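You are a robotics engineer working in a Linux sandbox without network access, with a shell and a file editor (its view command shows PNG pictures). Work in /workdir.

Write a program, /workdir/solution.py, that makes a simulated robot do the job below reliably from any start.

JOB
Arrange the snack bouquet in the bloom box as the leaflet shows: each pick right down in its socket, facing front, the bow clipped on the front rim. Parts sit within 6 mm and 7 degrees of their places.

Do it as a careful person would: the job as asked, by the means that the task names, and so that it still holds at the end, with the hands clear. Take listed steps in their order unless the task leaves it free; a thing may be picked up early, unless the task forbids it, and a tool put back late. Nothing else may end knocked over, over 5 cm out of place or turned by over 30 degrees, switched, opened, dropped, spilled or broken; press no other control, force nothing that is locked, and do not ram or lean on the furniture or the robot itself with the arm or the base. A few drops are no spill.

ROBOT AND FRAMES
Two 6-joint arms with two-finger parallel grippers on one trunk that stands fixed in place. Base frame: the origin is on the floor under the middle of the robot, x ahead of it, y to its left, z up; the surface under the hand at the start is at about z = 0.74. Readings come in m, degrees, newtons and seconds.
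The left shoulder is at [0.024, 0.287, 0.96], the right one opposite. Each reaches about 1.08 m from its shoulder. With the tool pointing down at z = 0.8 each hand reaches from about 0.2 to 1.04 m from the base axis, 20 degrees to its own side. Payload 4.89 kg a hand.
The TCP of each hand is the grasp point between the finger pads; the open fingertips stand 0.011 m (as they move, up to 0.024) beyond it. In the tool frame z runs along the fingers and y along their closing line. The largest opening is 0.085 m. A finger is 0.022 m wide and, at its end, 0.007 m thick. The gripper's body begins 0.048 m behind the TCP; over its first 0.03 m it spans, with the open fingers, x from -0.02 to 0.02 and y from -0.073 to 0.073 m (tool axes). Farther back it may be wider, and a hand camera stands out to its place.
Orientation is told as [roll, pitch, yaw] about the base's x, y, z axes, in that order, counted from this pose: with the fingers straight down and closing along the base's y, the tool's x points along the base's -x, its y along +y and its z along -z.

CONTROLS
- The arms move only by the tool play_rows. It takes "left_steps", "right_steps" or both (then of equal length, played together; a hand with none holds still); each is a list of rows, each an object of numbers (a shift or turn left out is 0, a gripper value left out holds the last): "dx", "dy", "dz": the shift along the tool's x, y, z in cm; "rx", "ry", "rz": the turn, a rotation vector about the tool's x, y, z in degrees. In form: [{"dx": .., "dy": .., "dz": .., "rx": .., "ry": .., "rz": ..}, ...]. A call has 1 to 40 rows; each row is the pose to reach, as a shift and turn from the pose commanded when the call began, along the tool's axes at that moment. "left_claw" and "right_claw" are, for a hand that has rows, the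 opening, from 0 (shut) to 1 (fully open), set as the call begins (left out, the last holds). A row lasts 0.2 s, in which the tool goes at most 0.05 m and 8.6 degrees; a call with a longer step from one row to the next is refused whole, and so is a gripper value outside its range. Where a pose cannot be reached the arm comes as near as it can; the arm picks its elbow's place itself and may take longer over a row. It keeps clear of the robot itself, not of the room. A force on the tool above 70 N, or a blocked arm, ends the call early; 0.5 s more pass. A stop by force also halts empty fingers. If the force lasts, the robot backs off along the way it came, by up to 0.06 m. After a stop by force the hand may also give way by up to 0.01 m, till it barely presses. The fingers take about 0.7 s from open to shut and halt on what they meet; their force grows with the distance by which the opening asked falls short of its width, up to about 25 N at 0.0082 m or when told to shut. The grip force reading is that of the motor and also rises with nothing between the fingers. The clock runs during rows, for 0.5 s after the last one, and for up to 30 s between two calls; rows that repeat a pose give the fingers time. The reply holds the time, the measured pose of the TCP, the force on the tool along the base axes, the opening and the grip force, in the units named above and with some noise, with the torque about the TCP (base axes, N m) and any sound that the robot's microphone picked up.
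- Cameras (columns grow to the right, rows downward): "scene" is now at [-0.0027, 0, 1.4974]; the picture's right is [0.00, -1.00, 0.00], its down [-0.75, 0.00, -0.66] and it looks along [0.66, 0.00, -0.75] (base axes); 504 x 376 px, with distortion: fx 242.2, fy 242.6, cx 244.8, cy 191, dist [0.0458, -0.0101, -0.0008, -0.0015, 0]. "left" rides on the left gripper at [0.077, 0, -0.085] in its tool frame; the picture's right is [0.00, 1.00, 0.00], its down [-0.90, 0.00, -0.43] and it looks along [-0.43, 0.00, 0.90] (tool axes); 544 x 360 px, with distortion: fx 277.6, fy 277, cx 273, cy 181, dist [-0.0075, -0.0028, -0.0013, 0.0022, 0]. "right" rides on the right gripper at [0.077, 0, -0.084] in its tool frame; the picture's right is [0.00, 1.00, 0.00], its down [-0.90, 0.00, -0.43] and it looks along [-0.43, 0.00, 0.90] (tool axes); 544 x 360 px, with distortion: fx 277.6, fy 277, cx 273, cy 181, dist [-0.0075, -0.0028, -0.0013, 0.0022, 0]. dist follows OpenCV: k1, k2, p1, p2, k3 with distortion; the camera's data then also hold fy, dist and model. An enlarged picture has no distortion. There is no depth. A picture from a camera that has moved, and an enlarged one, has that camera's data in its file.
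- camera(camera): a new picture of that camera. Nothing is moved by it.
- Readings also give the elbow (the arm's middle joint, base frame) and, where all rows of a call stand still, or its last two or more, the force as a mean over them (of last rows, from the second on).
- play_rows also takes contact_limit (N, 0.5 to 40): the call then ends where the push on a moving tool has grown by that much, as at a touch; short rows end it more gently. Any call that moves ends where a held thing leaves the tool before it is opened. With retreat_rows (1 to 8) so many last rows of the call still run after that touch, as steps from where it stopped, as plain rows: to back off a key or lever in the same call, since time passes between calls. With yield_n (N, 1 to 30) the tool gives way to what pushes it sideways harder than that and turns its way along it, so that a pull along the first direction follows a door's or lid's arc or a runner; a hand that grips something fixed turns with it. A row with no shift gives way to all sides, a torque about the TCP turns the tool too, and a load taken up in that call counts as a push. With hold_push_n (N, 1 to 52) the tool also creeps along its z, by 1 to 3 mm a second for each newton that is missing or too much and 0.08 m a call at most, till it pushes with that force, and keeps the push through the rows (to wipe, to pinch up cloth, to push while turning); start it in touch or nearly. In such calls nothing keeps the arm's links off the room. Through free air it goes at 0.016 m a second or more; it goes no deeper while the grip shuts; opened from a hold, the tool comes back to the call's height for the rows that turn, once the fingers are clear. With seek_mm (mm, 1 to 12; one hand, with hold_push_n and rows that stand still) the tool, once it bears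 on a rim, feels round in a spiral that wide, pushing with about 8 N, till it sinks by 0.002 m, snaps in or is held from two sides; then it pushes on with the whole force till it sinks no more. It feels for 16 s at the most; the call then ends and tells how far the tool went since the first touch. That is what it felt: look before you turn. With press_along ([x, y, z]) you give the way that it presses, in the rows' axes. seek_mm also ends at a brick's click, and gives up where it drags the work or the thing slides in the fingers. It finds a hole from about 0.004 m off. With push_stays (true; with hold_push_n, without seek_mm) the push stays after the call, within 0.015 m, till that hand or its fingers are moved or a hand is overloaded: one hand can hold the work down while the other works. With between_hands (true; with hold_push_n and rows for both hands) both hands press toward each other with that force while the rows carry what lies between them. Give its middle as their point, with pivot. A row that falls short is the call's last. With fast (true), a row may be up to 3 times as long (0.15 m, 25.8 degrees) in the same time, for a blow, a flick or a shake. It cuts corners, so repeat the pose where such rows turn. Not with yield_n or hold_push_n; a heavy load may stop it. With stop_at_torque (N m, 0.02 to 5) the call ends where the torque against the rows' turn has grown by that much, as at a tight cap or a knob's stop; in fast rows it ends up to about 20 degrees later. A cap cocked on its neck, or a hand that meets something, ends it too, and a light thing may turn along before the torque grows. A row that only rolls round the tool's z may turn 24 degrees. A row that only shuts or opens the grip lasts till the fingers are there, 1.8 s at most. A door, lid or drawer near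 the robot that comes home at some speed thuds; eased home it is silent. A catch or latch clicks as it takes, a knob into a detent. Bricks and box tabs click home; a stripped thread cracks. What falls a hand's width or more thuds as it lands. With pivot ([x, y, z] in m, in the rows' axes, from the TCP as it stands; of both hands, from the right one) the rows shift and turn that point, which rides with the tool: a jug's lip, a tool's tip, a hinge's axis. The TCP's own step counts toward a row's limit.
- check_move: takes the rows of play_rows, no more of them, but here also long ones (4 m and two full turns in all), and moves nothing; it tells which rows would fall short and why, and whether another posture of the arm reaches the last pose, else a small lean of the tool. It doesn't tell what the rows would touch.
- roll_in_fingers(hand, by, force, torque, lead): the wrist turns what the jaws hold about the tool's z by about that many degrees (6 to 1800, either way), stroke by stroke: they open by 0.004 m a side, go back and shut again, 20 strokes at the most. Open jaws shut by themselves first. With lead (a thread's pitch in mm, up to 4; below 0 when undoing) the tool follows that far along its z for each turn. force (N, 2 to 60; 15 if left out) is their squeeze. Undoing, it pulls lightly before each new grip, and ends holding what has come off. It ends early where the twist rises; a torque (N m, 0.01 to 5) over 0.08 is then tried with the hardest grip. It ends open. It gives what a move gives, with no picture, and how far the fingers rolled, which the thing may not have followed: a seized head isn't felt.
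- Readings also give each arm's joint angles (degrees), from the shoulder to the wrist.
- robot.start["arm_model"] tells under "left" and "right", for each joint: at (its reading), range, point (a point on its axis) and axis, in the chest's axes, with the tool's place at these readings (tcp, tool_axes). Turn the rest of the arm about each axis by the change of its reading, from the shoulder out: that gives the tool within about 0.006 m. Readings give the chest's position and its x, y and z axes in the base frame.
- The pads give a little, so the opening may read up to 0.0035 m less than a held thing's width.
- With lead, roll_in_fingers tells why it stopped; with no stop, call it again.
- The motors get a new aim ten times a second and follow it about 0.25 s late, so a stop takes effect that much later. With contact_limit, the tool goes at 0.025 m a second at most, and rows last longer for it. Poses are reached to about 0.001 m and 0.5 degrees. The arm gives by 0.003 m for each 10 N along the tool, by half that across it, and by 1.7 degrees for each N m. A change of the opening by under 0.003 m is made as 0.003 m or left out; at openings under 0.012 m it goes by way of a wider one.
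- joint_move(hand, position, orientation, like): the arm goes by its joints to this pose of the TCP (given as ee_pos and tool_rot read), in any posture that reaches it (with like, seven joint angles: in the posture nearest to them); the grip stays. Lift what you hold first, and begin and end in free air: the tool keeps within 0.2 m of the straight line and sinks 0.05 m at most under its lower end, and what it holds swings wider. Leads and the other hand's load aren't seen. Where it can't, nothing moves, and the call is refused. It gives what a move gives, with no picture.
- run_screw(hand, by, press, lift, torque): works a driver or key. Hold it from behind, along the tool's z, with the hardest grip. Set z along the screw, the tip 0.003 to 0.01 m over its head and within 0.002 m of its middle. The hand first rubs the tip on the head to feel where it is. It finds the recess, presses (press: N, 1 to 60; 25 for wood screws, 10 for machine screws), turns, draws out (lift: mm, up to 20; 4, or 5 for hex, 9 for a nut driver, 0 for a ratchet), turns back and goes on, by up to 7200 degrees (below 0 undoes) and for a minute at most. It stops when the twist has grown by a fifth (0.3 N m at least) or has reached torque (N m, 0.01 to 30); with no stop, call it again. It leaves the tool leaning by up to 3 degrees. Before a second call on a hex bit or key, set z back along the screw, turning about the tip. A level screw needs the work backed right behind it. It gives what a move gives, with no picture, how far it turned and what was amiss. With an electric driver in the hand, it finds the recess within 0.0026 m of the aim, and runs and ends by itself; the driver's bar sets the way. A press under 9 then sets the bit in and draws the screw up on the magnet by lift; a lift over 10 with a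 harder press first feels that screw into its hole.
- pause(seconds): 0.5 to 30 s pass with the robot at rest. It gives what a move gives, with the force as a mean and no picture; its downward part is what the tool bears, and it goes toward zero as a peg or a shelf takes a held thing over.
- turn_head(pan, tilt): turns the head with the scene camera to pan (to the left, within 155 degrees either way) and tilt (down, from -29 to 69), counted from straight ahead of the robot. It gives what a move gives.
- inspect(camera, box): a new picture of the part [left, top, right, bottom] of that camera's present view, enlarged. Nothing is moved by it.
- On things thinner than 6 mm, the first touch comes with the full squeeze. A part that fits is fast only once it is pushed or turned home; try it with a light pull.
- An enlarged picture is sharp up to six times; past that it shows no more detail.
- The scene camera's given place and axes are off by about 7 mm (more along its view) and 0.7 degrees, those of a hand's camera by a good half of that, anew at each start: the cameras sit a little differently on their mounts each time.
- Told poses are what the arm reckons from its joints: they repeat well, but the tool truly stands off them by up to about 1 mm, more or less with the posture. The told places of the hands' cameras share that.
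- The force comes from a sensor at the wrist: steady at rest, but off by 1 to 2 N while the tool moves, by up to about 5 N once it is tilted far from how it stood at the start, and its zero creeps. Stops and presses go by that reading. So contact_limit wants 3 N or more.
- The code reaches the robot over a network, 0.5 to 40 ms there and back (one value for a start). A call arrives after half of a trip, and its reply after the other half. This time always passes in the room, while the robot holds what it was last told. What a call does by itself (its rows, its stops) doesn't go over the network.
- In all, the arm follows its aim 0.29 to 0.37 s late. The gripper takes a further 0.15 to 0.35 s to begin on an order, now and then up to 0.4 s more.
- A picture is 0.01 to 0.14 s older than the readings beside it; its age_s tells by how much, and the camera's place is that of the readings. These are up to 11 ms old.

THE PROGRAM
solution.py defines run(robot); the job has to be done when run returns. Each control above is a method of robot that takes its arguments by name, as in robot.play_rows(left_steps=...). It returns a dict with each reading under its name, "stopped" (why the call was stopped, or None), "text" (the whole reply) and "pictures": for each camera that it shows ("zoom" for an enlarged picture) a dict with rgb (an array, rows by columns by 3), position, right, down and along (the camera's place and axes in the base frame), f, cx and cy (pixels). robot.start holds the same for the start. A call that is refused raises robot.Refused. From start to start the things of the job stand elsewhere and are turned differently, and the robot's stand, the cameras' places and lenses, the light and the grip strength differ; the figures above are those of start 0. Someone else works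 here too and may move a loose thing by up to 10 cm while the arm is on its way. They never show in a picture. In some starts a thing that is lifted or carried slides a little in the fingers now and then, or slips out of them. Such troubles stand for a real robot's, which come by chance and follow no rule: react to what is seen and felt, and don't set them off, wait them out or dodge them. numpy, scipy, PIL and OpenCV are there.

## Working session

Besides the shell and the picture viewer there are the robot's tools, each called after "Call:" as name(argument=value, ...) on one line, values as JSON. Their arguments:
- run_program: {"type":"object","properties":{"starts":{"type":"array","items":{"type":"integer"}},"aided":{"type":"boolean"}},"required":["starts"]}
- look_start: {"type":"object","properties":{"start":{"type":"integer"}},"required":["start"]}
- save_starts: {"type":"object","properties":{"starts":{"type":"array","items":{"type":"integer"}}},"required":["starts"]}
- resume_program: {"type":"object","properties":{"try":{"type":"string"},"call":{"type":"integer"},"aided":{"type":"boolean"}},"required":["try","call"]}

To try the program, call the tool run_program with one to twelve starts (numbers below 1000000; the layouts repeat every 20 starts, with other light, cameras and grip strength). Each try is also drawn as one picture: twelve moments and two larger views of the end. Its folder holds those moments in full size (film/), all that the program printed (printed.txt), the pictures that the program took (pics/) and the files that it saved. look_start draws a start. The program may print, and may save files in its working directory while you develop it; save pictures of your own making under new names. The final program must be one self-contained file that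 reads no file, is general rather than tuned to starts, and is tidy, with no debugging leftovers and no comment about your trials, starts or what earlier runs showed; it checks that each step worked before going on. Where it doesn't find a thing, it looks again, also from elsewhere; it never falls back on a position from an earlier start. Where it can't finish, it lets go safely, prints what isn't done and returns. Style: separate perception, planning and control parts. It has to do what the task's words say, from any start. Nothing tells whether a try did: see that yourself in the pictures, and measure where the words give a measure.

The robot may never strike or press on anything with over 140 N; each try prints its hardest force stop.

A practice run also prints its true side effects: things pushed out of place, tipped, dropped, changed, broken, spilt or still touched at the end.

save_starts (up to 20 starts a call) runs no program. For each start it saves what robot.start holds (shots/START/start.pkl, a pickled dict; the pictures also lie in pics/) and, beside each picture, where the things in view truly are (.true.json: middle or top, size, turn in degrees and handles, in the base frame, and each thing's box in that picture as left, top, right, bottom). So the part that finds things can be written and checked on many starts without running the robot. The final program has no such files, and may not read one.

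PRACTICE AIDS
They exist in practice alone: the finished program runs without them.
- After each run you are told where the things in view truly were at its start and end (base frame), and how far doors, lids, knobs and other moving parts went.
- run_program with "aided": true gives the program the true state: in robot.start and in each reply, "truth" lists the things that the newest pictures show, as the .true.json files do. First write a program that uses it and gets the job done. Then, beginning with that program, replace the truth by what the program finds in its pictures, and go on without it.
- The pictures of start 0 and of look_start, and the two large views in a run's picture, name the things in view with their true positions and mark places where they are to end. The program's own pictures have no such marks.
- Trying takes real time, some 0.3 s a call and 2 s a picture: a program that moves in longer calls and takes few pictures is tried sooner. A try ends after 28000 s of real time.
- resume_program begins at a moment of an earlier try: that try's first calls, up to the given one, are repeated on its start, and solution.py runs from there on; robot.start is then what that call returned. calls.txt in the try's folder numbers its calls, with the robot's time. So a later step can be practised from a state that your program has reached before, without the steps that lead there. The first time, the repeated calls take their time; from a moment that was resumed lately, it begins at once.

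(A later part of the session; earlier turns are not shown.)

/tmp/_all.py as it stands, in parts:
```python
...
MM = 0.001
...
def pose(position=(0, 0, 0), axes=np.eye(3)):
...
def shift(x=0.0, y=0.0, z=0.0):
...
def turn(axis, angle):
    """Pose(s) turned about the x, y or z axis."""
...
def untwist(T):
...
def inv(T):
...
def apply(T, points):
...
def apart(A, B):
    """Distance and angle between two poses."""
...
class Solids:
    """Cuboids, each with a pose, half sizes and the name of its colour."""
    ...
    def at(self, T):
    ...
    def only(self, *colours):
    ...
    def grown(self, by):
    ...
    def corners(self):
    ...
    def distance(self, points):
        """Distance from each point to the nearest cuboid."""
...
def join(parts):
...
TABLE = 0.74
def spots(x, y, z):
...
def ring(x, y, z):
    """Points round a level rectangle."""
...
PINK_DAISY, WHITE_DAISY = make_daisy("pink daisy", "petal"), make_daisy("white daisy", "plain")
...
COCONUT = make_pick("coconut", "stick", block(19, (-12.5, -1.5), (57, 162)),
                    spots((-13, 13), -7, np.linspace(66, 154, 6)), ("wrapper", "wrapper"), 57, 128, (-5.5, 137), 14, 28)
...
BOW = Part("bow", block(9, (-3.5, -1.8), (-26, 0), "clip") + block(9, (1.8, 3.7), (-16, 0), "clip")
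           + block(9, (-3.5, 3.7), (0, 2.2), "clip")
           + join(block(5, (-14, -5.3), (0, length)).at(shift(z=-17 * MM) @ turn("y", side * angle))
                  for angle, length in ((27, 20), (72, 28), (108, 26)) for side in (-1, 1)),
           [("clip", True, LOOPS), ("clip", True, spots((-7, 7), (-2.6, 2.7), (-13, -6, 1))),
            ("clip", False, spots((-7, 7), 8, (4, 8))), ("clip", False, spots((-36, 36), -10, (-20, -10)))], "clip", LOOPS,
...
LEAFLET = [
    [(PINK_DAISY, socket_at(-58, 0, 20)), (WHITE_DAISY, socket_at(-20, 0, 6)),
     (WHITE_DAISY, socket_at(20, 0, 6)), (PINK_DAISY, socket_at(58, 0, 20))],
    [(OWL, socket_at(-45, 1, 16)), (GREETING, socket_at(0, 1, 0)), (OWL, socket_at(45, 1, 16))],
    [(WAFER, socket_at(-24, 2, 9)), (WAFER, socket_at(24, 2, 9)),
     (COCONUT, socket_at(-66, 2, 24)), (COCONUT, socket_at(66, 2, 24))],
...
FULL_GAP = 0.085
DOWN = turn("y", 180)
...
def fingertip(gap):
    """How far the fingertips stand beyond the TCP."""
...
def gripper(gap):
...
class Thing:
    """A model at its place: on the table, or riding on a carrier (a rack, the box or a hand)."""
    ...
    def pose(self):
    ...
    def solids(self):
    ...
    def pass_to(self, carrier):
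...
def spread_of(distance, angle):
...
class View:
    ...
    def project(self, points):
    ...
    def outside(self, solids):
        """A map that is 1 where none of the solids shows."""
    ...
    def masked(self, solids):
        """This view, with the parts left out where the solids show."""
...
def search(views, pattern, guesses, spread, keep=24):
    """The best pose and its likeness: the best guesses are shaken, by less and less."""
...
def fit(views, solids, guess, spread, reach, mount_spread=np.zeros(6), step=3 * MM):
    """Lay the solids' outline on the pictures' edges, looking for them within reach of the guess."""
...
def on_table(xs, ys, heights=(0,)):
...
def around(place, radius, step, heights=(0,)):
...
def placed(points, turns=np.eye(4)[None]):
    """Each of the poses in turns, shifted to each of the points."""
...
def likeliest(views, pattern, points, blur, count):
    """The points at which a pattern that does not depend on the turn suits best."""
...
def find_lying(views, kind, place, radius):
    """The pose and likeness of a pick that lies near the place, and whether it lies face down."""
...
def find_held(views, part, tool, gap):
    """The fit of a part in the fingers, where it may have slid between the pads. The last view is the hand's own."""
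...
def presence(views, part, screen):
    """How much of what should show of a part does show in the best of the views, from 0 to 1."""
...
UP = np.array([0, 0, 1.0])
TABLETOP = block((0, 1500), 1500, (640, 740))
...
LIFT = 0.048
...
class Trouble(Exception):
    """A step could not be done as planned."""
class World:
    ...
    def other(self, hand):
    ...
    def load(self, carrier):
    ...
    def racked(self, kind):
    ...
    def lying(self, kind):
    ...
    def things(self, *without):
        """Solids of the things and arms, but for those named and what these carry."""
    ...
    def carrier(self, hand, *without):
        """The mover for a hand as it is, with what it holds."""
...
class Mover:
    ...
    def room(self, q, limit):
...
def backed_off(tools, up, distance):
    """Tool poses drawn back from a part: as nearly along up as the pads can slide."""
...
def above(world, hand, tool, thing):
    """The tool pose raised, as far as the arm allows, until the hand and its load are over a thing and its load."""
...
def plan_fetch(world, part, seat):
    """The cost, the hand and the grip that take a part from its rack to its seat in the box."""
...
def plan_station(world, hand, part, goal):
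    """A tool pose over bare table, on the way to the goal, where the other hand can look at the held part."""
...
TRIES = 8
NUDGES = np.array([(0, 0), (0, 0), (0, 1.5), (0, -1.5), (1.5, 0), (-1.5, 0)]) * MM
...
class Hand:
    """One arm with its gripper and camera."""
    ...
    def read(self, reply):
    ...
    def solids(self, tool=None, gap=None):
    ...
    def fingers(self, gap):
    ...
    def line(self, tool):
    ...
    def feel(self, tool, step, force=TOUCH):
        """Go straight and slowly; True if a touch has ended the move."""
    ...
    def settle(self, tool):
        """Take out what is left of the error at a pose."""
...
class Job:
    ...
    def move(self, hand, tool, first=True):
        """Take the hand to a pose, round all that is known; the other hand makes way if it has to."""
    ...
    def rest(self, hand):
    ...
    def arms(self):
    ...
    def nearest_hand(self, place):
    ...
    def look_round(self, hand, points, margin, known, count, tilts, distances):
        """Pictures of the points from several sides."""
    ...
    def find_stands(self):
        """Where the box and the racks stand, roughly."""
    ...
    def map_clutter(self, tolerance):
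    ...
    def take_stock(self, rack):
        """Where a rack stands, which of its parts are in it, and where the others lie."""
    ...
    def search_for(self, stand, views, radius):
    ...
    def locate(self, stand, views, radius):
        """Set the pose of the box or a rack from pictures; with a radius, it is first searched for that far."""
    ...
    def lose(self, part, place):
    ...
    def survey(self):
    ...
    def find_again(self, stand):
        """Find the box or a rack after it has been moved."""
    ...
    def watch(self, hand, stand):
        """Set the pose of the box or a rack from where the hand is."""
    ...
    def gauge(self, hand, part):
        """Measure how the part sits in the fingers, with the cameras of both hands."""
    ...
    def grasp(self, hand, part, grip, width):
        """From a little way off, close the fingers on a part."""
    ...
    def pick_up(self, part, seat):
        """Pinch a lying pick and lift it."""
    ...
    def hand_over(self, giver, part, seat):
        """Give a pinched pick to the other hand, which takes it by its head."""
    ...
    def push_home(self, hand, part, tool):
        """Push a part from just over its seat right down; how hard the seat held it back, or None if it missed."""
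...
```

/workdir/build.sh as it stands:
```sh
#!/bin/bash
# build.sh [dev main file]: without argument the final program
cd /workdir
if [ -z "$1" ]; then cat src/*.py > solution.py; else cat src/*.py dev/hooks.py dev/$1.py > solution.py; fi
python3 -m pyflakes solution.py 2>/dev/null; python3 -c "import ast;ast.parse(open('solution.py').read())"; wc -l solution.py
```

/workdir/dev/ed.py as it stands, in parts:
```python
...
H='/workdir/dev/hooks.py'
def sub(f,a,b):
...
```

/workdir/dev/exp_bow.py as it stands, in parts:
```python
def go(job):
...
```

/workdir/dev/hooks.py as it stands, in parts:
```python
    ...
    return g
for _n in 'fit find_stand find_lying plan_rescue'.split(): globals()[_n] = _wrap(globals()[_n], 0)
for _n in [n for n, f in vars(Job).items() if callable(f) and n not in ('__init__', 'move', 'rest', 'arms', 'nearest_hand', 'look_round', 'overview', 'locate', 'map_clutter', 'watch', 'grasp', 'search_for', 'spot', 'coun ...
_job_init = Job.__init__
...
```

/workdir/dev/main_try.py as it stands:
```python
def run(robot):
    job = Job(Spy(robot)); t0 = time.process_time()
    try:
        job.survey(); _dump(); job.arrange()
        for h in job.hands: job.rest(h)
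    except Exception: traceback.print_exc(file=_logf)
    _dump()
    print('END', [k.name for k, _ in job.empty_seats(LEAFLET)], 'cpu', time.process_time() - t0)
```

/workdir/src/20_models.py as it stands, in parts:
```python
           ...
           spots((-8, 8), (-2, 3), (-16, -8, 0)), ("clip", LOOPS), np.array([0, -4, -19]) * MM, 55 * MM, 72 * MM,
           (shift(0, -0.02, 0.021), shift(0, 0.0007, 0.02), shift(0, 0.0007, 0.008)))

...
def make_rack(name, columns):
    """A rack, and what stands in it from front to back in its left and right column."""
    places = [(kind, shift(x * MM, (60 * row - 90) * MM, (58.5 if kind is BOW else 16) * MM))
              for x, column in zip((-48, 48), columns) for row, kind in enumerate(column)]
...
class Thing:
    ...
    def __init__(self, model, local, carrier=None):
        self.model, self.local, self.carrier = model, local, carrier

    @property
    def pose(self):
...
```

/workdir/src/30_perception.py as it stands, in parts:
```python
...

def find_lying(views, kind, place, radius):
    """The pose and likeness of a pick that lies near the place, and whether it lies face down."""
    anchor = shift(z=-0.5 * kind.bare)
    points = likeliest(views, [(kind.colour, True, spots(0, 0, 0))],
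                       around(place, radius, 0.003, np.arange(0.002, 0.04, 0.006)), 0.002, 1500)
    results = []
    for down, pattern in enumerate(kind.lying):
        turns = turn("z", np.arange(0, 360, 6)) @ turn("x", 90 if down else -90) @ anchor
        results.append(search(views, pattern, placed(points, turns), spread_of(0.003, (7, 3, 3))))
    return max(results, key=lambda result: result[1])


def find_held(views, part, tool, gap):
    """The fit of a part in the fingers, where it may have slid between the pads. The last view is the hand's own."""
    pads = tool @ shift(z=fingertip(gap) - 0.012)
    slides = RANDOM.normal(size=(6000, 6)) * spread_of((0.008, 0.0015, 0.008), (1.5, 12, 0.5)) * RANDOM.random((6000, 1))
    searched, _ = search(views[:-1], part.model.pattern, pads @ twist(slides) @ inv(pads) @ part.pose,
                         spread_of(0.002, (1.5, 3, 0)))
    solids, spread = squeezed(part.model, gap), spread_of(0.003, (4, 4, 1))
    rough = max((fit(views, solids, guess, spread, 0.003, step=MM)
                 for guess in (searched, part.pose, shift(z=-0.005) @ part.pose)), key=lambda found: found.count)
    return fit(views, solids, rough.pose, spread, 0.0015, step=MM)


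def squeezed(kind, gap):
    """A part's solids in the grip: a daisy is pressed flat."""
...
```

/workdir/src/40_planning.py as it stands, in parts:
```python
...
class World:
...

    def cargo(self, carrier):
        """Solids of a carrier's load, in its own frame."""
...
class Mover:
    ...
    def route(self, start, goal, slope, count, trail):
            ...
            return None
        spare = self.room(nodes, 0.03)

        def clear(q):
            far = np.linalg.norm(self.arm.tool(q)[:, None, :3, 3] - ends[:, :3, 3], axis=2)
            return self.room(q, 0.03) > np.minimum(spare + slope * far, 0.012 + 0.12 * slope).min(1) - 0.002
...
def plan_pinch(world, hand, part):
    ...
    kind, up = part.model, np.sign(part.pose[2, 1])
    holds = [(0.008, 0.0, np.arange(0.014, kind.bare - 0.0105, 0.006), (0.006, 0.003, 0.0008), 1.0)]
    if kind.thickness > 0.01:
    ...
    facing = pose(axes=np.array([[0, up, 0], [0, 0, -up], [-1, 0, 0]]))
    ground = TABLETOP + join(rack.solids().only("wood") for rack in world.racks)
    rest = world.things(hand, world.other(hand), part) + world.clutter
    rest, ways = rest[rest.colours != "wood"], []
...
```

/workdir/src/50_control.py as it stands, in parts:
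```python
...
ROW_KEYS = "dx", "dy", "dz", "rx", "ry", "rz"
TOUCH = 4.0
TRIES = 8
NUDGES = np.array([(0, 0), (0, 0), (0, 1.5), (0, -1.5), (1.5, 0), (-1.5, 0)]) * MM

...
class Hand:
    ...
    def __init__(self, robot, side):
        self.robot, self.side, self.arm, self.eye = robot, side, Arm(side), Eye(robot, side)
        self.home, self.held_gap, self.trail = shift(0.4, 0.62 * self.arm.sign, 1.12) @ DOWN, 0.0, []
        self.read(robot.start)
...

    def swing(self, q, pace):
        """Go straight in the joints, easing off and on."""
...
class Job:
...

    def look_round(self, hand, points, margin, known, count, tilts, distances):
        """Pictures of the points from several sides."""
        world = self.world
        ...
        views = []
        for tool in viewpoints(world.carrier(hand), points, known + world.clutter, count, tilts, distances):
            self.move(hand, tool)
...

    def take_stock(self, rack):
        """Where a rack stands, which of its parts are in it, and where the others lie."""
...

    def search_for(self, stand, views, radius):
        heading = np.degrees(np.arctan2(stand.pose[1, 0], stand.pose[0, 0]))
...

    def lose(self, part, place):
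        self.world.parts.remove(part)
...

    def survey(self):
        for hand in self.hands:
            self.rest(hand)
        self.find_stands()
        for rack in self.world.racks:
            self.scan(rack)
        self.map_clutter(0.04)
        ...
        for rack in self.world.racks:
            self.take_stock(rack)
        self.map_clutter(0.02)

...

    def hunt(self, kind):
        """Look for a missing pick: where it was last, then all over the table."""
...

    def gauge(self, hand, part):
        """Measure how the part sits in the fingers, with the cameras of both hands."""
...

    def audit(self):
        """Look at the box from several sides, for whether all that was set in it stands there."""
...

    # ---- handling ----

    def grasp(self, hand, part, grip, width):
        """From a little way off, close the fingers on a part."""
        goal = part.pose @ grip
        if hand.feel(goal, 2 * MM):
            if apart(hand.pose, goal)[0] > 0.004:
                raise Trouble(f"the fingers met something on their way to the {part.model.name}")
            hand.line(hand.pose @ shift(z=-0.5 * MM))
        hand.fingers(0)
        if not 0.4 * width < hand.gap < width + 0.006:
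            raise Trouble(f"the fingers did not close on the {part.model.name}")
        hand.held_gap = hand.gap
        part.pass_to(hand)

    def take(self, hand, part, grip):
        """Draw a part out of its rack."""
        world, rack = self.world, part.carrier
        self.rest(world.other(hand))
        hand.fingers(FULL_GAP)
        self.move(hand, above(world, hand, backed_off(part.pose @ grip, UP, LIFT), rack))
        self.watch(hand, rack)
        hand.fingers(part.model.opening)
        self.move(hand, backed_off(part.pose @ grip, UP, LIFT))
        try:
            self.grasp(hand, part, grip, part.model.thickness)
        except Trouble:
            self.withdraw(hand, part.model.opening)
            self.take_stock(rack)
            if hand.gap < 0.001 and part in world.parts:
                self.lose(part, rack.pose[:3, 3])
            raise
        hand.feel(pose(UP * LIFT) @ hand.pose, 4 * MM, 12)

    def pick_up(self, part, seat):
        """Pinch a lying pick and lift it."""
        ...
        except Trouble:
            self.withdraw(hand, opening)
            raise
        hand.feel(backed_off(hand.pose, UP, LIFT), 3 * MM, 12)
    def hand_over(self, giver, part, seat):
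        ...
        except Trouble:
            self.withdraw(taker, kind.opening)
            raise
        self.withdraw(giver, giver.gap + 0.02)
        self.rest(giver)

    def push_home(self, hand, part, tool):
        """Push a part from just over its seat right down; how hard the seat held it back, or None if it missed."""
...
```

```bash
cd /workdir && grep 'closed' runs/015_start15/log.txt | awk '{print $6}' | cut -c1-4 | tr '\n' ' '; cp -r src /tmp/src_bak1; python3 - <<'E'
import sys;sys.path.insert(0,'dev')
from ed import *
# ---- models
sub(M,"(58.5 if kind is BOW else 16)","(60.5 if kind is BOW else 16)")
sub(M,"shift(0, 0.0007, 0.008)))","shift(0, 0.0007, 0.004)))")
sub(M,"        self.model, self.local, self.carrier = model, local, carrier\n","        self.model, self.local, self.carrier = model, local, carrier\n        self.misses = 0  # of its seat\n")
# ---- perception
swap(P,"def find_lying(","def find_held(",'''def find_lying(views, kind, place, radius):
    """The pose and likeness of a pick that lies near the place, face up or face down."""
    thin = [(kind.colour, True, spots(0, 0, 0)), (kind.colour, False, ring(10, 10, 0)[::2])]
    points = likeliest(views, thin, around(place, radius, 0.003, np.arange(0.002, 0.085, 0.006)), 0.002, 600)
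    results = []
    for side, pattern in zip((-90, 90), kind.lying):
        turns = turn("z", np.arange(0, 360, 8))[:, None] @ turn("x", side + np.arange(-32, 33, 16)) @ shift(z=-kind.bare / 2)
        results.append(search(views, pattern, placed(points, turns.reshape(-1, 4, 4)), spread_of(0.003, (6, 3, 3))))
    return max(results, key=lambda result: result[1])


def levelled(T):
    """A lying pick's pose without the slight roll that pictures of its thin stick leave in doubt."""
    roll = np.degrees(np.arctan(-T[2, 0] / T[2, 1]))
    return T @ turn("z", roll if abs(roll) < 12 else 0)


def find_slid(views, part):
    """The fit of a part that may have slid along its own z."""
    spread = spread_of((0.0007, 0.0007, 0.002), 1)
    return max((fit(views, part.model.solids, part.pose @ shift(z=z), spread, 0.002, step=MM)
                for z in np.arange(-0.003, 0.016, 0.003)), key=lambda found: found.count)


''')
# ---- planning
swap(L,"    def cargo(self","    def cargo(self",'') if 0 else None
sub(L,"    def cargo(self, carrier):",'''    def waiting(self, kind):
        return [part for part in self.parts if part.model is kind and part.carrier is not self.box]

    def cargo(self, carrier):''')
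sub(L,"(0.006, 0.003, 0.0008), 1.0)]","(0.006, 0.004, 0.002), 1.0)]")
sub(L,'''    ground = TABLETOP + join(rack.solids().only("wood") for rack in world.racks)
''','''    ground = (TABLETOP + join(rack.solids().only("wood") for rack in world.racks)).at(shift(z=-0.0035))  # is felt for
''')
sub(L,'''        spare = self.room(nodes, 0.03)
''','''        spare = self.room(nodes, 0.03)
        if spare[1] < -0.004:
            return None
''')
# ---- control
sub(C,"TOUCH = 4.0\n","TOUCH = 4.0\nEMPTY = 0.3 * MM  # shut fingers with nothing between them read less\n")
sub(C,"self.home, self.held_gap, self.trail = shift(0.4, 0.62 * self.arm.sign, 1.12) @ DOWN, 0.0, []","self.home, self.trail = shift(0.4, 0.62 * self.arm.sign, 1.12) @ DOWN, []")
sub(C,'''    def look_round(self, hand, points, margin, known, count, tilts, distances):
        """Pictures of the points from several sides."""''','''    def look_round(self, hand, points, margin, known, count, tilts, distances, screen=Solids()):
        """Pictures of the points from several sides, past the screen and what is known to stand round them."""''')
sub(C,"points, known + world.clutter, count","points, known + screen + world.clutter, count")
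swap(C,"    def take_stock(","    def search_for(",'''    def examine(self, rack):
        """Where a rack stands, from close by."""
        points = apply(rack.pose, ring(83, 110, 30))
        views = self.look_round(self.nearest_hand(rack.pose[:3, 3]), points, 0.1, Solids(), 3, (25, 40), (0.36, 0.42))
        self.locate(rack, views, 0.04)

''')
swap(C,"    def lose(","    def survey(",'''    def lose(self, part):
        self.world.missing.append((part.model, apply(part.pose, (0, 0, 0))))
        self.world.parts.remove(part)

    def spot(self, views, kind, place, radius, *without):
        """The pose of a pick that the pictures show lying near the place, or None."""
        world = self.world
        alike = join(part.solids() for part in world.parts if part not in without) + world.things().only("socket", "holder")
        found, score = find_lying([view.masked(alike.grown(0.002)) for view in views], kind, place, radius)
        return found if score > 0.15 else None

''')
sub(C,"            self.take_stock(rack)\n        self.map_clutter(0.02)","            self.examine(rack)\n        self.map_clutter(0.02)")
sub(C,"        self.find_stands()\n","        self.find_stands()\n        self.surfaces = []\n")
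swap(C,"    def hunt(","    def gauge(",'''    def hover(self, hand, tool, stand):
        """Go high over a tool pose, and see from there that the box or the rack is in its place."""
        self.rest(self.world.other(hand))
        self.move(hand, above(self.world, hand, tool, stand))
        self.watch(hand, stand)

    def hunt(self, kind):
        """Look for a missing pick, where it was last and then all over the table; True if it is found."""
        world = self.world
        entries = [k for k, (model, _) in enumerate(world.missing) if model is kind]
        if not entries or kind is BOW:
            return False
        last = [np.array([*world.missing[k][1][:2], TABLE]) for k in entries]
        others = sorted(on_table((0.36, 0.56, 0.76), (-0.4, -0.2, 0, 0.2, 0.4)), key=lambda p: np.linalg.norm(p - last[-1]))
        for place in last[::-1] + others:
            with contextlib.suppress(Trouble):
                views = self.look_round(self.nearest_hand(place), place + ring(70, 70, 5), 0.1, Solids(), 3,
                                        (15, 30, 45), (0.34, 0.42), world.things(*self.hands))
                found = self.spot(views, kind, place, 0.17)
                if found is not None:
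                    del world.missing[entries[np.argmin([np.linalg.norm(p - found[:3, 3]) for p in last])]]
                    world.parts.append(Thing(kind, found))
                    tops = world.clutter.poses[:, :3, 3] + world.clutter.halves * UP
                    world.clutter = world.clutter[world.parts[-1].solids().distance(tops) > 0.02]
                    return True
        print(f"the {kind.name} is nowhere to be seen")
        return False

    def study(self, part):
        """Set the pose of a lying pick from close by."""
        kind, world = part.model, self.world
        points = apply(part.pose, np.vstack([kind.foot, kind.head]))
        middle = apply(part.pose, (0, 0, kind.bare / 2))
        views = self.look_round(self.nearest_hand(middle), points, 0.025, Solids(), 3, (20, 35, 50), (0.24, 0.3, 0.36),
                                world.things(part, *self.hands))
        guess = self.spot(views, kind, middle, 0.03, part)
        found = guess is not None and fit(views, kind.solids, guess, spread_of(0.003, (4, 4, 3)), 0.003, step=MM)
        if not found or found.share < 0.3:
            self.lose(part)
            raise Trouble(f"the {kind.name} is not where it lay")
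        part.local = levelled(found.pose)

''')
swap(C,"    def audit(","    # ---- handling",'''    def height(self, hand, part, seat):
        """How far a part is still from the bottom of its seat, as the hand's camera sees it."""
        view = hand.view(apply(part.pose, np.vstack([part.model.foot, part.model.head])), 0.025, self.arms())
        found = find_slid([view], part)
        if found.share > 0.4:
            part.local = inv(part.carrier.pose) @ found.pose
        return (inv(self.world.box.pose @ seat) @ part.pose)[2, 3]

    def audit(self):
        """Look at the box from several sides, and strike off what does not stand in it."""
        world, box = self.world, self.world.box
        views = self.look_round(self.nearest_hand(box.pose[:3, 3]), apply(box.pose, ring(95, 56, 80)), 0.03,
                                world.things(box, *self.hands), 4, (35, 50), (0.32, 0.4))
        self.locate(box, views, 0)
        screen = world.things(*self.hands)
        for part in world.load(box):
            if presence(views, part, screen) < 0.45:
                self.lose(part)

''')
swap(C,"    def grasp(","    def pick_up(",'''    def grasp(self, hand, part, grip, width):
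        """From a little way off, close the fingers on a part; at its very end they may touch what it lies on."""
        goal = part.pose @ grip
        if hand.feel(goal, 2 * MM):
            if apart(hand.pose, goal)[0] > 0.006:
                raise Trouble(f"the fingers met something on their way to the {part.model.name}")
            hand.line(hand.pose @ shift(z=fingertip(hand.gap) - fingertip(width)))
        hand.fingers(0)
        if not max(width - 0.008, EMPTY) < hand.gap < width + 0.006:
            raise Trouble(f"the fingers did not close on the {part.model.name}")
        part.pass_to(hand)

    def take(self, hand, part, grip):
        """Draw a part out of its rack."""
        rack, kind = part.carrier, part.model
        hand.fingers(FULL_GAP)
        self.hover(hand, backed_off(part.pose @ grip, UP, LIFT), rack)
        hand.fingers(kind.opening)
        self.move(hand, backed_off(part.pose @ grip, UP, LIFT))
        try:
            self.grasp(hand, part, grip, kind.thickness)
        except Trouble:
            gone = hand.gap < EMPTY
            self.withdraw(hand, kind.opening, UP)
            self.move(hand, above(self.world, hand, hand.pose, rack))
            hand.fingers(FULL_GAP)
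            self.watch(hand, rack)
            if gone:
                self.lose(part)
            raise
        hand.feel(pose(UP * LIFT) @ hand.pose, 4 * MM, 12)

''')
sub(C,"            self.withdraw(hand, opening)\n","            self.withdraw(hand, opening, UP)\n")
sub(C,"self.withdraw(taker, kind.opening)","self.withdraw(taker, kind.opening, part.pose[:3, 2])")
sub(C,"self.withdraw(giver, giver.gap + 0.02)","self.withdraw(giver, giver.gap + 0.02, -giver.pose[:3, 2])")
swap(C,"    def push_home(",None,'''    def push_in(self, hand, part, tool):
        """Push a pick from just over its socket right down; False if it stops short, or finds nothing that holds it."""
        axis, halfway = part.pose[:3, 2], part.model.way_in[2][2, 3]

        def left():
            return (hand.pose - tool(0))[:3, 3] @ axis

        free = hand.force() @ axis
        if hand.feel(tool(halfway), MM, 10) and left() > halfway + 0.005:
            return False
        held = hand.force() @ axis - free > 1 or part.misses > 0
        for force, within in ((9, 0.0015), (16, 0.008), (28, 0.008)):
            hand.feel(tool(-0.009), MM, force)
            if left() < within:
                return held
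        return False

    def clip_on(self, hand, part, seat, tool):
        """Push the bow down on the rim; False if the clip stands on the rim and does not take it."""
        hand.feel(tool(part.model.way_in[2][2, 3]), MM, FIRM)
        if self.height(hand, part, seat) > 0.014:
            return False
        hand.feel(tool(-0.007), MM, FIRM)
        return True

    def press_down(self, hand, part, seat):
        """Where the bow has slid in the fingers short of its place, press it home with the shut fingertips."""
        for _ in range(2):
            if self.height(hand, part, seat) < 0.002:
                part.local = seat
                return
            start = hand.pose
            hand.line(pose(UP * 0.015) @ start)
            hand.fingers(0)
            hand.feel(pose(UP * -0.03) @ start, MM, FIRM)
            hand.line(pose(UP * 0.015) @ start)
            hand.fingers(part.model.opening)
            hand.line(start)

    def set_in(self, hand, part, seat):
        """Take the held part to its seat and let it go there."""
        world, kind, box = self.world, part.model, self.world.box
        clear, over, _ = (shift(*NUDGES[part.misses % len(NUDGES)]) @ T for T in kind.way_in)

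        def tool(offset):
            return box.pose @ seat @ offset @ inv(part.local)

        def lowered(height):
            return tool(shift(*over[:2, 3], height))

        self.move(hand, plan_station(world, hand, part, tool(clear)))
        self.gauge(hand, part)
        self.hover(hand, tool(clear), box)
        self.move(hand, tool(clear))
        self.watch(hand, box)
        hand.feel(tool(over), 2 * MM)
        hand.settle(tool(over))
        if not (self.clip_on(hand, part, seat, lowered) if kind is BOW else self.push_in(hand, part, lowered)):
            part.misses += 1
            hand.feel(tool(over), 2 * MM, 30)
            hand.feel(tool(clear), 2 * MM, 10)
            raise Trouble(f"the {kind.name} did not go into its seat")
        part.carrier, part.local = box, seat
        self.withdraw(hand, kind.opening, part.pose[:3, 2])
        if kind is BOW:
            self.press_down(hand, part, seat)

    def withdraw(self, hand, opening, up):
        """Open the fingers and draw them back."""
        hand.fingers(opening)
        hand.feel(backed_off(hand.pose, up, LIFT), 4 * MM, 6)

    def park(self, hand):
        """Take a hand out of the way; one that holds a part stays over the table."""
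        if self.world.load(hand):
            place = self.world.bare[0] + (0, 0.1 * hand.arm.sign, hand.pose[2, 3] - TABLE)
            self.move(hand, above(self.world, hand, pose(place, hand.pose[:3, :3]), self.world.racks[1]))
        else:
            self.rest(hand)

    def lay_down(self, hand, part):
        """Lower a held part onto bare table and let it go."""
        tool = plan_station(self.world, hand, part, hand.pose)
        self.move(hand, tool)
        lowest = (part.solids() + gripper(hand.gap).at(tool)).corners()[:, 2].min()
        hand.feel(pose(UP * (TABLE - lowest)) @ tool, 2 * MM)
        self.lose(part)
        self.withdraw(hand, FULL_GAP, UP)

    # ---- the job ----

    def held(self):
        return [part for hand in self.hands for part in self.world.load(hand)]

    def attempt(self, action, *arguments):
        """Whether an action went through. After a trouble, it is made sure of what is held and where things stand."""
        try:
            action(*arguments)
            return True
        except Trouble as trouble:
            print(f"Trouble: {trouble}.")
            moved = trouble.stand if isinstance(trouble, Moved) else None
        with contextlib.suppress(Trouble):
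            dropped = [part for part in self.held() if part.carrier.is_empty()]
            for part in dropped:
                self.lose(part)
            if moved:
                self.find_again(moved)
            for part in dropped:
                self.hunt(part.model)
        return False

    def fetch(self, kind, seat, choice):
        """Get a part of the kind into a hand, from its rack or from where it lies."""
        plans = sorted(((*plan_fetch(self.world, part, seat), part) for part in self.world.racked(kind)), key=lambda p: p[0])
        plans = [plan for plan in plans[:1] if np.isfinite(plan[0])] + [(0, None, None, p) for p in self.world.lying(kind)]
        if not plans:
            raise Trouble(f"no grip takes the {kind.name} to its place")
        _, hand, grip, part = plans[choice % len(plans)]
        if hand:
            self.take(hand, part, grip)
        else:
            self.pick_up(part, seat)

    def fill(self, kind, seat, choice):
        """Fill one seat, going on from where things stand."""
        if not self.held():
            self.fetch(kind, seat, choice)
        part, = self.held()
        if kind is not BOW and abs(part.local[1, 0]) > 0.7:
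            self.hand_over(part.carrier, part, seat)
        self.set_in(part.carrier, part, seat)

    def empty_seats(self, step):
        box = self.world.box
        filled = [part.local for part in self.world.load(box)] if box else []
        return [(kind, seat) for kind, seat in step if not any(apart(seat, local)[0] < 0.005 for local in filled)]

    def let_go(self):
        for _ in range(3):
            for part in self.held():
                self.attempt(self.lay_down, part.carrier, part)

    def work_on(self, step, searching):
        """Fill a step's empty seats; picks that are not at hand are searched for, or else left for later."""
        for kind, seat in self.empty_seats(step):
            for choice in range(TRIES):
                if not (self.world.waiting(kind) or (searching and self.hunt(kind))):
                    break
                if self.attempt(self.fill, kind, seat, choice) or not self.empty_seats([(kind, seat)]):
                    break
            self.let_go()

    def arrange(self):
        if not any(self.attempt(self.survey) for _ in range(3)):
            return
        for step in LEAFLET:
            self.work_on(step, searching=False)
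            for _ in range(2):
                self.work_on(step, searching=True)
                any(self.attempt(self.audit) for _ in range(3))
                if not self.empty_seats(step):
                    break

    def finish(self):
        """Leave the hands empty and clear, and tell what is not done."""
        self.let_go()
        for hand in self.hands:
            self.attempt(self.rest, hand)
        for number, step in enumerate(LEAFLET, 1):
            for kind, _ in self.empty_seats(step):
                print(f"Not done: a {kind.name} of step {number} is not in its place.")


def run(robot):
    job = Job(robot)
    try:
        job.arrange()
    finally:
        job.finish()
''')
sub(C,"TOUCH = 4.0\n","TOUCH, FIRM = 4.0, 35.0  # newtons\n")
sub(C,"    def swing(",'''    def is_empty(self):
        self.fingers(0)
        return self.gap < EMPTY

    def swing(''')
sub(H,"'held', 'empty_seats', 'find_missing', 'push_home', 'fetch', 'arrange', 'survey')","'held', 'empty_seats', 'fetch', 'arrange', 'survey', 'attempt', 'hover', 'let_go', 'work_on', 'withdraw', 'height', 'push_in', 'clip_on')")
sub(H,"'fit find_stand find_lying plan_rescue'","'fit find_stand find_lying find_slid plan_rescue'")
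open(H,'a').write('''_force = Hand.force
def _fo(s):
    r = _force(s); _p('force', r); return r
Hand.force = _fo
_height = Job.height
def _h(s, *a):
    r = _height(s, *a); _p('height', r * 1000); return r
Job.height = _h
_survey = Job.survey
def _s(s): _survey(s); _dump()
Job.survey = _s
_run = run
''')
open('dev/main_try.py','w').write('''def run(robot):
    t0 = time.process_time()
    try: _run(Spy(robot))
    except Exception: traceback.print_exc(file=_logf); _print('CRASH')
    _dump()
    print('END', [k.name for st in LEAFLET for k, _ in JOB.empty_seats(st)], 'cpu %.0f' % (time.process_time() - t0))
''')
E
./build.sh main_try
```

```text
29.0 28.5 29.2 28.8 21.8 25.6 25.5 28.7 28.9 28.7 29.0 21.8 21.3 21.5 21.3 28.1 28.8 28.0 28.5 29.0 28.2 28.8 28.4 28.8 1791 solution.py
```

```bash
cd /workdir && grep 'closed' runs/015_start15/log.txt | awk '{printf "%.1f ", $5==("right")||$5==("left")?$6:$5}'; grep closed runs/015_start15/log.txt | head -3; grep closed runs/015_start15/log.txt | sed 's/.*closed [a-z]* //' | awk '{printf "%.1f ",$1}'; python3 - <<'E'
import sys;sys.path.insert(0,'dev')
from ed import *
sub(C,"""        for _ in range(2):
            if self.height(hand, part, seat) < 0.002:
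                part.local = seat
                return
""","""        for _ in range(3):
            if self.height(hand, part, seat) < 0.0025:
                return
""")
E
cat > /tmp/t.py <<'E'
exec(open('/workdir/dev/lib.py').read())
ims=[];seat=LEAFLET[-1][0][1]
for run,n in (('018_start9',2),('018_start9',10),('019_start2',2),('019_start2',8)):
    v=lv(run,n);W=world_of(v.raw['world'],v.raw['hands']);part=[p for p in W.parts if p.model is BOW][0]
    v.known=join(h.solids() for h in W.hands).grown(.0015)
    f=find_slid([v],part);pl=W.box.pose@seat
    print(run,n,untwist(inv(pl)@part.pose)[:3]*1000,untwist(inv(pl)@f.pose)[:3]*1000,f.share,f.count,f.doubt[:3]*1000,[ (round(g.share,2),g.count,round((inv(pl)@g.pose)[2,3]*1000,1)) for g in (fit([v], BOW.solids, part.pose @ shift(z=z), spread_of((0.0007, 0.0007, 0.002), 1), 0.002, step=MM) for z in np.arange(-0.003, 0.016, 0.003))])
    ims.append(resid(v,BOW.solids,f.pose,sc=1,step=MM)[0])
mont(ims,2)
E
python3 /tmp/t.py
```

```text
7.7 7.7 7.7 7.7 1.2 4.1 4.1 10.8 10.8 13.9 13.9 1.2 1.2 1.2 1.2 56.9 56.9 56.9 56.9 56.9 56.9 56.9 56.9 56.9   186 c70    closed right 7.7 29.0 [0.7, 0.1, 0.6]
  280 c104    closed right 7.7 28.5 [0.0, 0.1, -0.1]
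  362 c135    closed right 7.7 29.2 [0.3, 0.1, -0.2]
7.7 7.7 7.7 7.7 1.2 4.1 4.1 10.8 10.8 13.9 13.9 1.2 1.2 1.2 1.2 56.9 56.9 56.9 56.9 56.9 56.9 56.9 56.9 56.9 018_start9 2 [ 0.51  0.69 19.67] [ 0.73  1.25 18.73] 0.9 36 [0.35 0.5  0.46] [(0.9, 36, np.float64(18.7)), (0.95, 36, np.float64(18.9)), (0.95, 36, np.float64(19.1)), (0.0, 0, np.float64(25.7)), (0.0, 0, np.float64(28.7)), (0.0, 0, np.float64(31.7)), (0.0, 0, np.float64(34.7))]
018_start9 10 [-0.5   0.85 -6.76] [-0.08  0.61 -0.73] 0.9210526315789473 35 [0.35 0.51 0.45] [(0.12, 5, np.float64(-10.2)), (0.18, 7, np.float64(-6.8)), (0.92, 35, np.float64(-0.7)), (0.92, 35, np.float64(-0.6)), (0.92, 35, np.float64(-0.4)), (0.0, 0, np.float64(5.2)), (0.0, 0, np.float64(8.2))]
019_start2 2 [ 0.22  0.91 20.52] [ 0.24  1.69 19.67] 0.8636363636363636 38 [0.35 0.46 0.52] [(0.86, 38, np.float64(19.7)), (0.86, 38, np.float64(19.9)), (0.86, 38, np.float64(20.0)), (0.86, 38, np.float64(20.3)), (0.0, 0, np.float64(29.5)), (0.0, 0, np.float64(32.5)), (0.0, 0, np.float64(35.5))]
019_start2 8 [ 0.74  1.31 -0.18] [ 0.61  1.58 -0.23] 0.8636363636363636 38 [0.35 0.47 0.52] [(0.86, 38, np.float64(-0.2)), (0.86, 38, np.float64(0.0)), (0.86, 38, np.float64(0.2)), (0.86, 38, np.float64(0.4)), (0.02, 1, np.float64(8.8)), (0.0, 0, np.float64(11.8)), (0.0, 0, np.float64(14.8))]
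```

View /workdir/v.png

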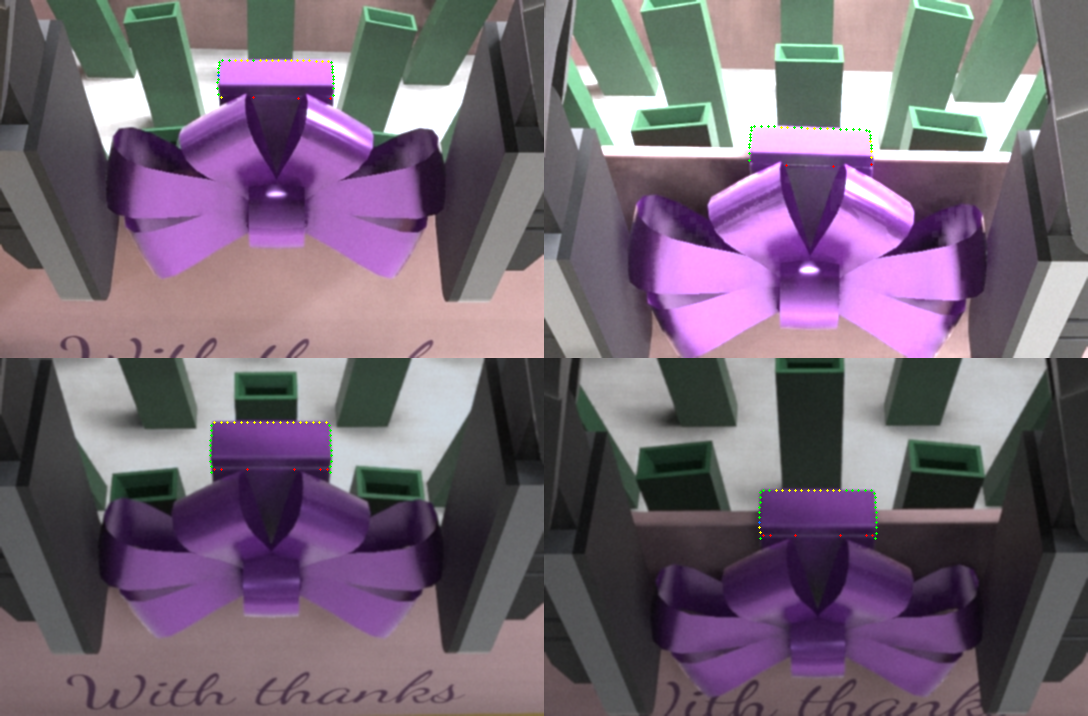

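```bash
cd /workdir && python3 - <<'E'
import sys;sys.path.insert(0,'dev')
from ed import *
sub(C,"            part.local = inv(part.carrier.pose) @ found.pose\n        return","            part.local = part.local @ shift(z=(inv(part.pose) @ found.pose)[2, 3])\n        return")
sub(P,"spread = spread_of((0.0007, 0.0007, 0.002), 1)","spread = spread_of((0.0007, 0.0004, 0.002), 1)")
E
cat > /tmp/p.py <<'E'
exec(open('/workdir/dev/lib.py').read())
import re
for run in sorted(glob.glob('runs/016_*')):
    log=open(run+'/log.txt').read()
    for m in list(re.finditer(r'take_stock (\w+ rack)\n(?:.*\n)*?.*fit v(\d+)-(\d+) -> Fit\(\[ *([-\d.]+) +([-\d.]+).*\] ([-\d.]+)',log))[:2]:
        vs=[lv(run,n) for n in range(int(m[2]),int(m[3])+1)];W=world_of(vs[0].raw['world']);rack=[r for r in W.racks if r.model.name==m[1]][0]
        rack.local=shift(float(m[4])/1000,float(m[5])/1000,TABLE)@turn('z',float(m[6]))
        truth=[t for v in vs for t in v.raw['truth']];gone=[]
        for part in W.load(rack):
            k=part.model;c=part.solids().corners();c=(c.min(0)+c.max(0))/2
            if not any(np.linalg.norm(np.array(t['centre'])-c)<.012 and k.name.split()[0] in t['name'] for t in truth): gone.append(part)
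        for p in gone: W.parts.remove(p)
        kinds=[p.model for p in gone];extra=[k for k in ((PINK_DAISY,WHITE_DAISY) if 'flower' in m[1] else (COCONUT,)) if k not in kinds]
        for k,pl in [(p.model,p.pose[:3,3]) for p in gone]+[(k,rack.pose[:3,3]) for k in extra[:1]]:
            alike=join(p.solids() for p in W.parts)+W.things().only('socket','holder');t0=time.time()
            T,s=find_lying([v.masked(alike.grown(.002)) for v in vs],k,pl,.17)
            c=apply(T,(k.solids.corners().min(0)+k.solids.corners().max(0))/2)
            tr=[t for t in truth if k.name.split()[0] in t['name'] and t['tilt']>20];t=min(tr,key=lambda t:np.linalg.norm(t['centre']-c)) if tr else None
            print(run[9:],k.name,'%.2f'%s,'pitch %.0f face %.0f'%(np.degrees(np.arcsin(T[2,2])),T[2,1]),(c-t['centre'])*1000 if t else 'none',t and (t['tilt'],t['foot_top_z']),'%.0fs'%(time.time()-t0),flush=True)
            if s>.15 and t: W.parts.append(Thing(k,T))
E
python3 /tmp/p.py
```

```text
start0 pink daisy 0.01 pitch -42 face -1 none None 5s
start0 coconut 0.29 pitch -6 face 1 [ 4.28 -2.31  5.13] (103, [0.735, 0.791]) 5s
start11 white daisy 0.59 pitch -13 face 1 [-0.41  0.22  1.72] (105, [0.75, 0.792]) 5s
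start11 pink daisy 0.01 pitch -47 face -1 none None 5s
start11 coconut 0.10 pitch 44 face -1 none None 5s
start12 pink daisy 0.70 pitch -1 face 1 [-1.16  0.49 -0.84] (90, [0.74, 0.756]) 5s
start12 white daisy 0.10 pitch -0 face -1 none None 5s
start12 coconut 0.39 pitch -49 face 1 [ -8.37   9.32 -21.  ] (90, [0.754, 0.768]) 5s
start14 white daisy 0.72 pitch 1 face 1 [ 1.19 -0.65  0.22] (90, [0.754, 0.77]) 5s
start14 pink daisy 0.01 pitch -40 face -1 none None 5s
start14 coconut 0.57 pitch 4 face -1 [ 0.6  -0.28  4.23] (90, [0.74, 0.754]) 5s
start14 coconut 0.49 pitch 4 face -1 [-2.34  0.63  3.16] (90, [0.74, 0.754]) 5s
start16 pink daisy 0.62 pitch -15 face 1 [-1.67 -0.42  1.42] (106, [0.75, 0.793]) 4s
start16 white daisy 0.10 pitch 6 face -1 none None 6s
start16 coconut 0.39 pitch -11 face 1 [-3.86 -1.6   0.27] (99, [0.736, 0.783]) 6s
start2 pink daisy 0.67 pitch 1 face 1 [-0.58 -1.12 -0.43] (90, [0.754, 0.77]) 5s
start2 white daisy 0.70 pitch 2 face 1 [ 0.01  0.38 -0.28] (90, [0.754, 0.77]) 5s
start2 coconut 0.07 pitch -44 face -1 none None 6s
start3 pink daisy 0.70 pitch 0 face 1 [ 0.46 -0.09  0.19] (90, [0.754, 0.77]) 6s
start3 white daisy 0.10 pitch 5 face -1 none None 5s
start3 coconut 0.46 pitch -7 face 1 [-3.95 -0.69 -1.15] (95, [0.738, 0.775]) 5s
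start9 pink daisy 0.69 pitch -0 face 1 [-2.13  0.02 -1.68] (90, [0.754, 0.77]) 5s
start9 pink daisy 0.70 pitch -1 face 1 [ 0.51 -0.87  0.22] (90, [0.754, 0.77]) 4s
start9 white daisy 0.10 pitch 17 face -1 none None 4s
start9 coconut 0.46 pitch 2 face -1 [ 0.97  4.45 -7.3 ] (98, [0.735, 0.772]) 5s
```

```bash
cd /workdir && cat > /tmp/p2.py <<'E'
exec(open('/workdir/dev/lib.py').read())
import re
ims=[]
for run in sorted(glob.glob('runs/016_*')):
    log=open(run+'/log.txt').read();seen=set()
    for m in list(re.finditer(r'study ([\w ]+)\n(?:.*\n)*?.*find_lying v(\d+)-(\d+)',log)):
        vs=[lv(run,n) for n in range(int(m[2]),int(m[3])+1)];W=world_of(vs[0].raw['world'],vs[0].raw['hands']);k=KINDS[m[1]]
        truth=[t for v in vs for t in v.raw['truth']]
        for v in vs: v.known=join(h.solids() for h in world_of(v.raw['world'],v.raw['hands']).hands).grown(.0015);v.free=v.outside(v.known);v.maps={}
        part=min(W.lying(k),key=lambda p:np.linalg.norm(vs[0].project(apply(p.pose,k.foot)).mean(0)-vs[0].centre))
        key=tuple((part.pose[:2,3]*15).round())
        if key in seen: continue
        seen.add(key)
        alike=join(p.solids() for p in W.parts if p is not part)+W.things().only('socket','holder')
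        T,s=find_lying([v.masked(alike.grown(.002)) for v in vs],k,apply(part.pose,(0,0,k.bare/2)),.03)
        f=fit(vs,k.solids,T,spread_of(0.003,(4,4,3)),.003,step=MM);T=f.pose
        c=apply(T,(k.solids.corners().min(0)+k.solids.corners().max(0))/2)
        tr=[t for t in truth if k.name.split()[0] in t['name'] and t['tilt']>50];t=min(tr,key=lambda t:np.linalg.norm(t['centre']-c))
        print(run[9:],k.name,'%.2f sh %.2f n %d'%(s,f.share,f.count),'pitch %.0f face %.0f roll %.0f->%.0f'%(np.degrees(np.arcsin(T[2,2])),T[2,1],np.degrees(np.arcsin(T[2,0])),np.degrees(np.arcsin(levelled(T)[2,0]))),(c-t['centre'])*1000,(t['tilt'],t['foot_top_z']),flush=True)
        if k is COCONUT and run[-2:]!='14': ims+=[resid(v,k.solids,T,draw(v,k.solids,T,sc=1),sc=1,step=MM)[0] for v in vs]
mont(ims,3)
E
python3 /tmp/p2.py
```

```text
start12 pink daisy 0.74 sh 0.86 n 224 pitch 2 face 1 roll -4->0 [0.7  1.94 3.26] (90, [0.74, 0.756])
start12 coconut 0.70 sh 0.94 n 247 pitch -0 face 1 roll 4->-0 [-0.08  0.79 -2.2 ] (90, [0.754, 0.768])
start14 white daisy 0.74 sh 0.79 n 208 pitch 1 face 1 roll -10->0 [1.46 1.26 2.02] (90, [0.754, 0.77])Traceback (most recent call last):
  File "/tmp/p2.py", line 7, in <module>
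    vs=[lv(run,n) for n in range(int(m[2]),int(m[3])+1)];W=world_of(vs[0].raw['world'],vs[0].raw['hands']);k=KINDS[m[1]]
                                                                                                             ~~~~~^^^^^^
KeyError: 'Trouble the white daisy is not where it lay'
```

View /workdir/v.png

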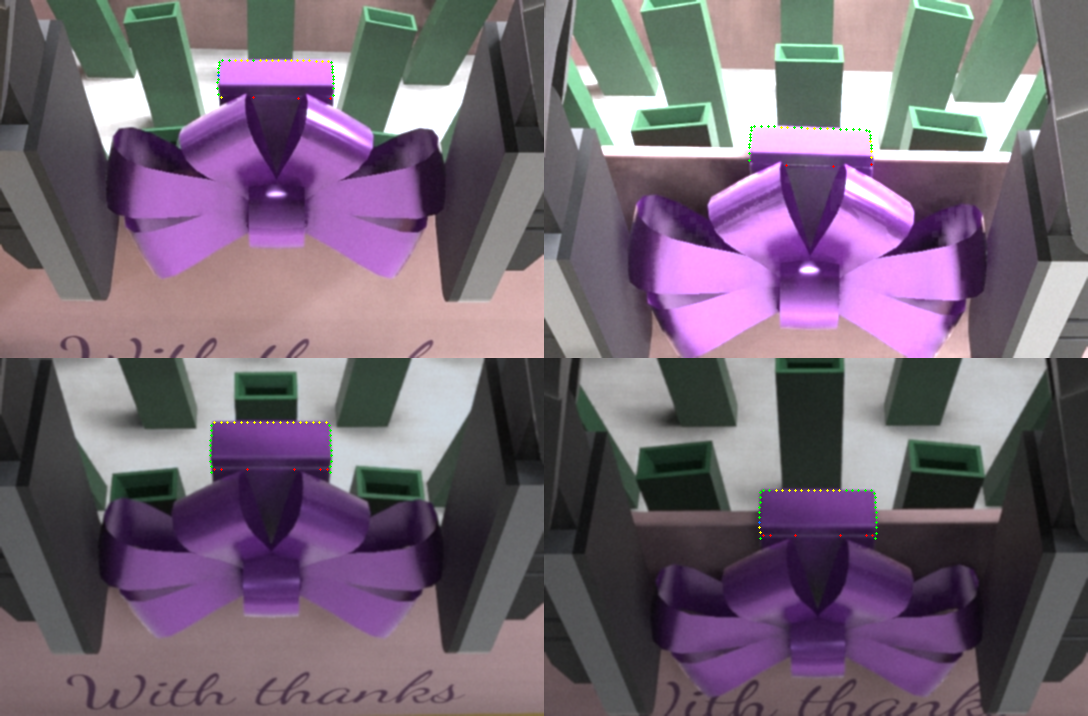

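```bash
cd /workdir && sed -i "s/r'study (\[\\\\w \]+)\\\\n/r'study (coconut|\\\\w+ daisy)\\\\n/" /tmp/p2.py && python3 /tmp/p2.py
```

```text
start12 pink daisy 0.74 sh 0.86 n 224 pitch 2 face 1 roll -4->0 [0.7  1.94 3.26] (90, [0.74, 0.756])
start12 coconut 0.70 sh 0.94 n 247 pitch -0 face 1 roll 4->-0 [-0.08  0.79 -2.2 ] (90, [0.754, 0.768])
start14 white daisy 0.74 sh 0.79 n 208 pitch 1 face 1 roll -10->0 [1.46 1.26 2.02] (90, [0.754, 0.77])
start14 coconut 0.73 sh 0.97 n 122 pitch -1 face -1 roll 15->15 [-0.4   2.06 -0.17] (90, [0.74, 0.754])
start14 coconut 0.73 sh 1.00 n 125 pitch 2 face -1 roll -5->-0 [0.22 0.72 2.49] (90, [0.74, 0.754])
start16 coconut 0.66 sh 0.92 n 248 pitch -9 face 1 roll -10->-0 [-0.5  -0.81 -0.64] (99, [0.736, 0.783])
start9 pink daisy 0.74 sh 0.79 n 208 pitch 2 face 1 roll -14->-14 [2.08 0.08 5.32] (90, [0.754, 0.77])
start9 coconut 0.72 sh 0.98 n 124 pitch -8 face -1 roll 11->-0 [-1.17  0.43  0.76] (98, [0.735, 0.772])
```

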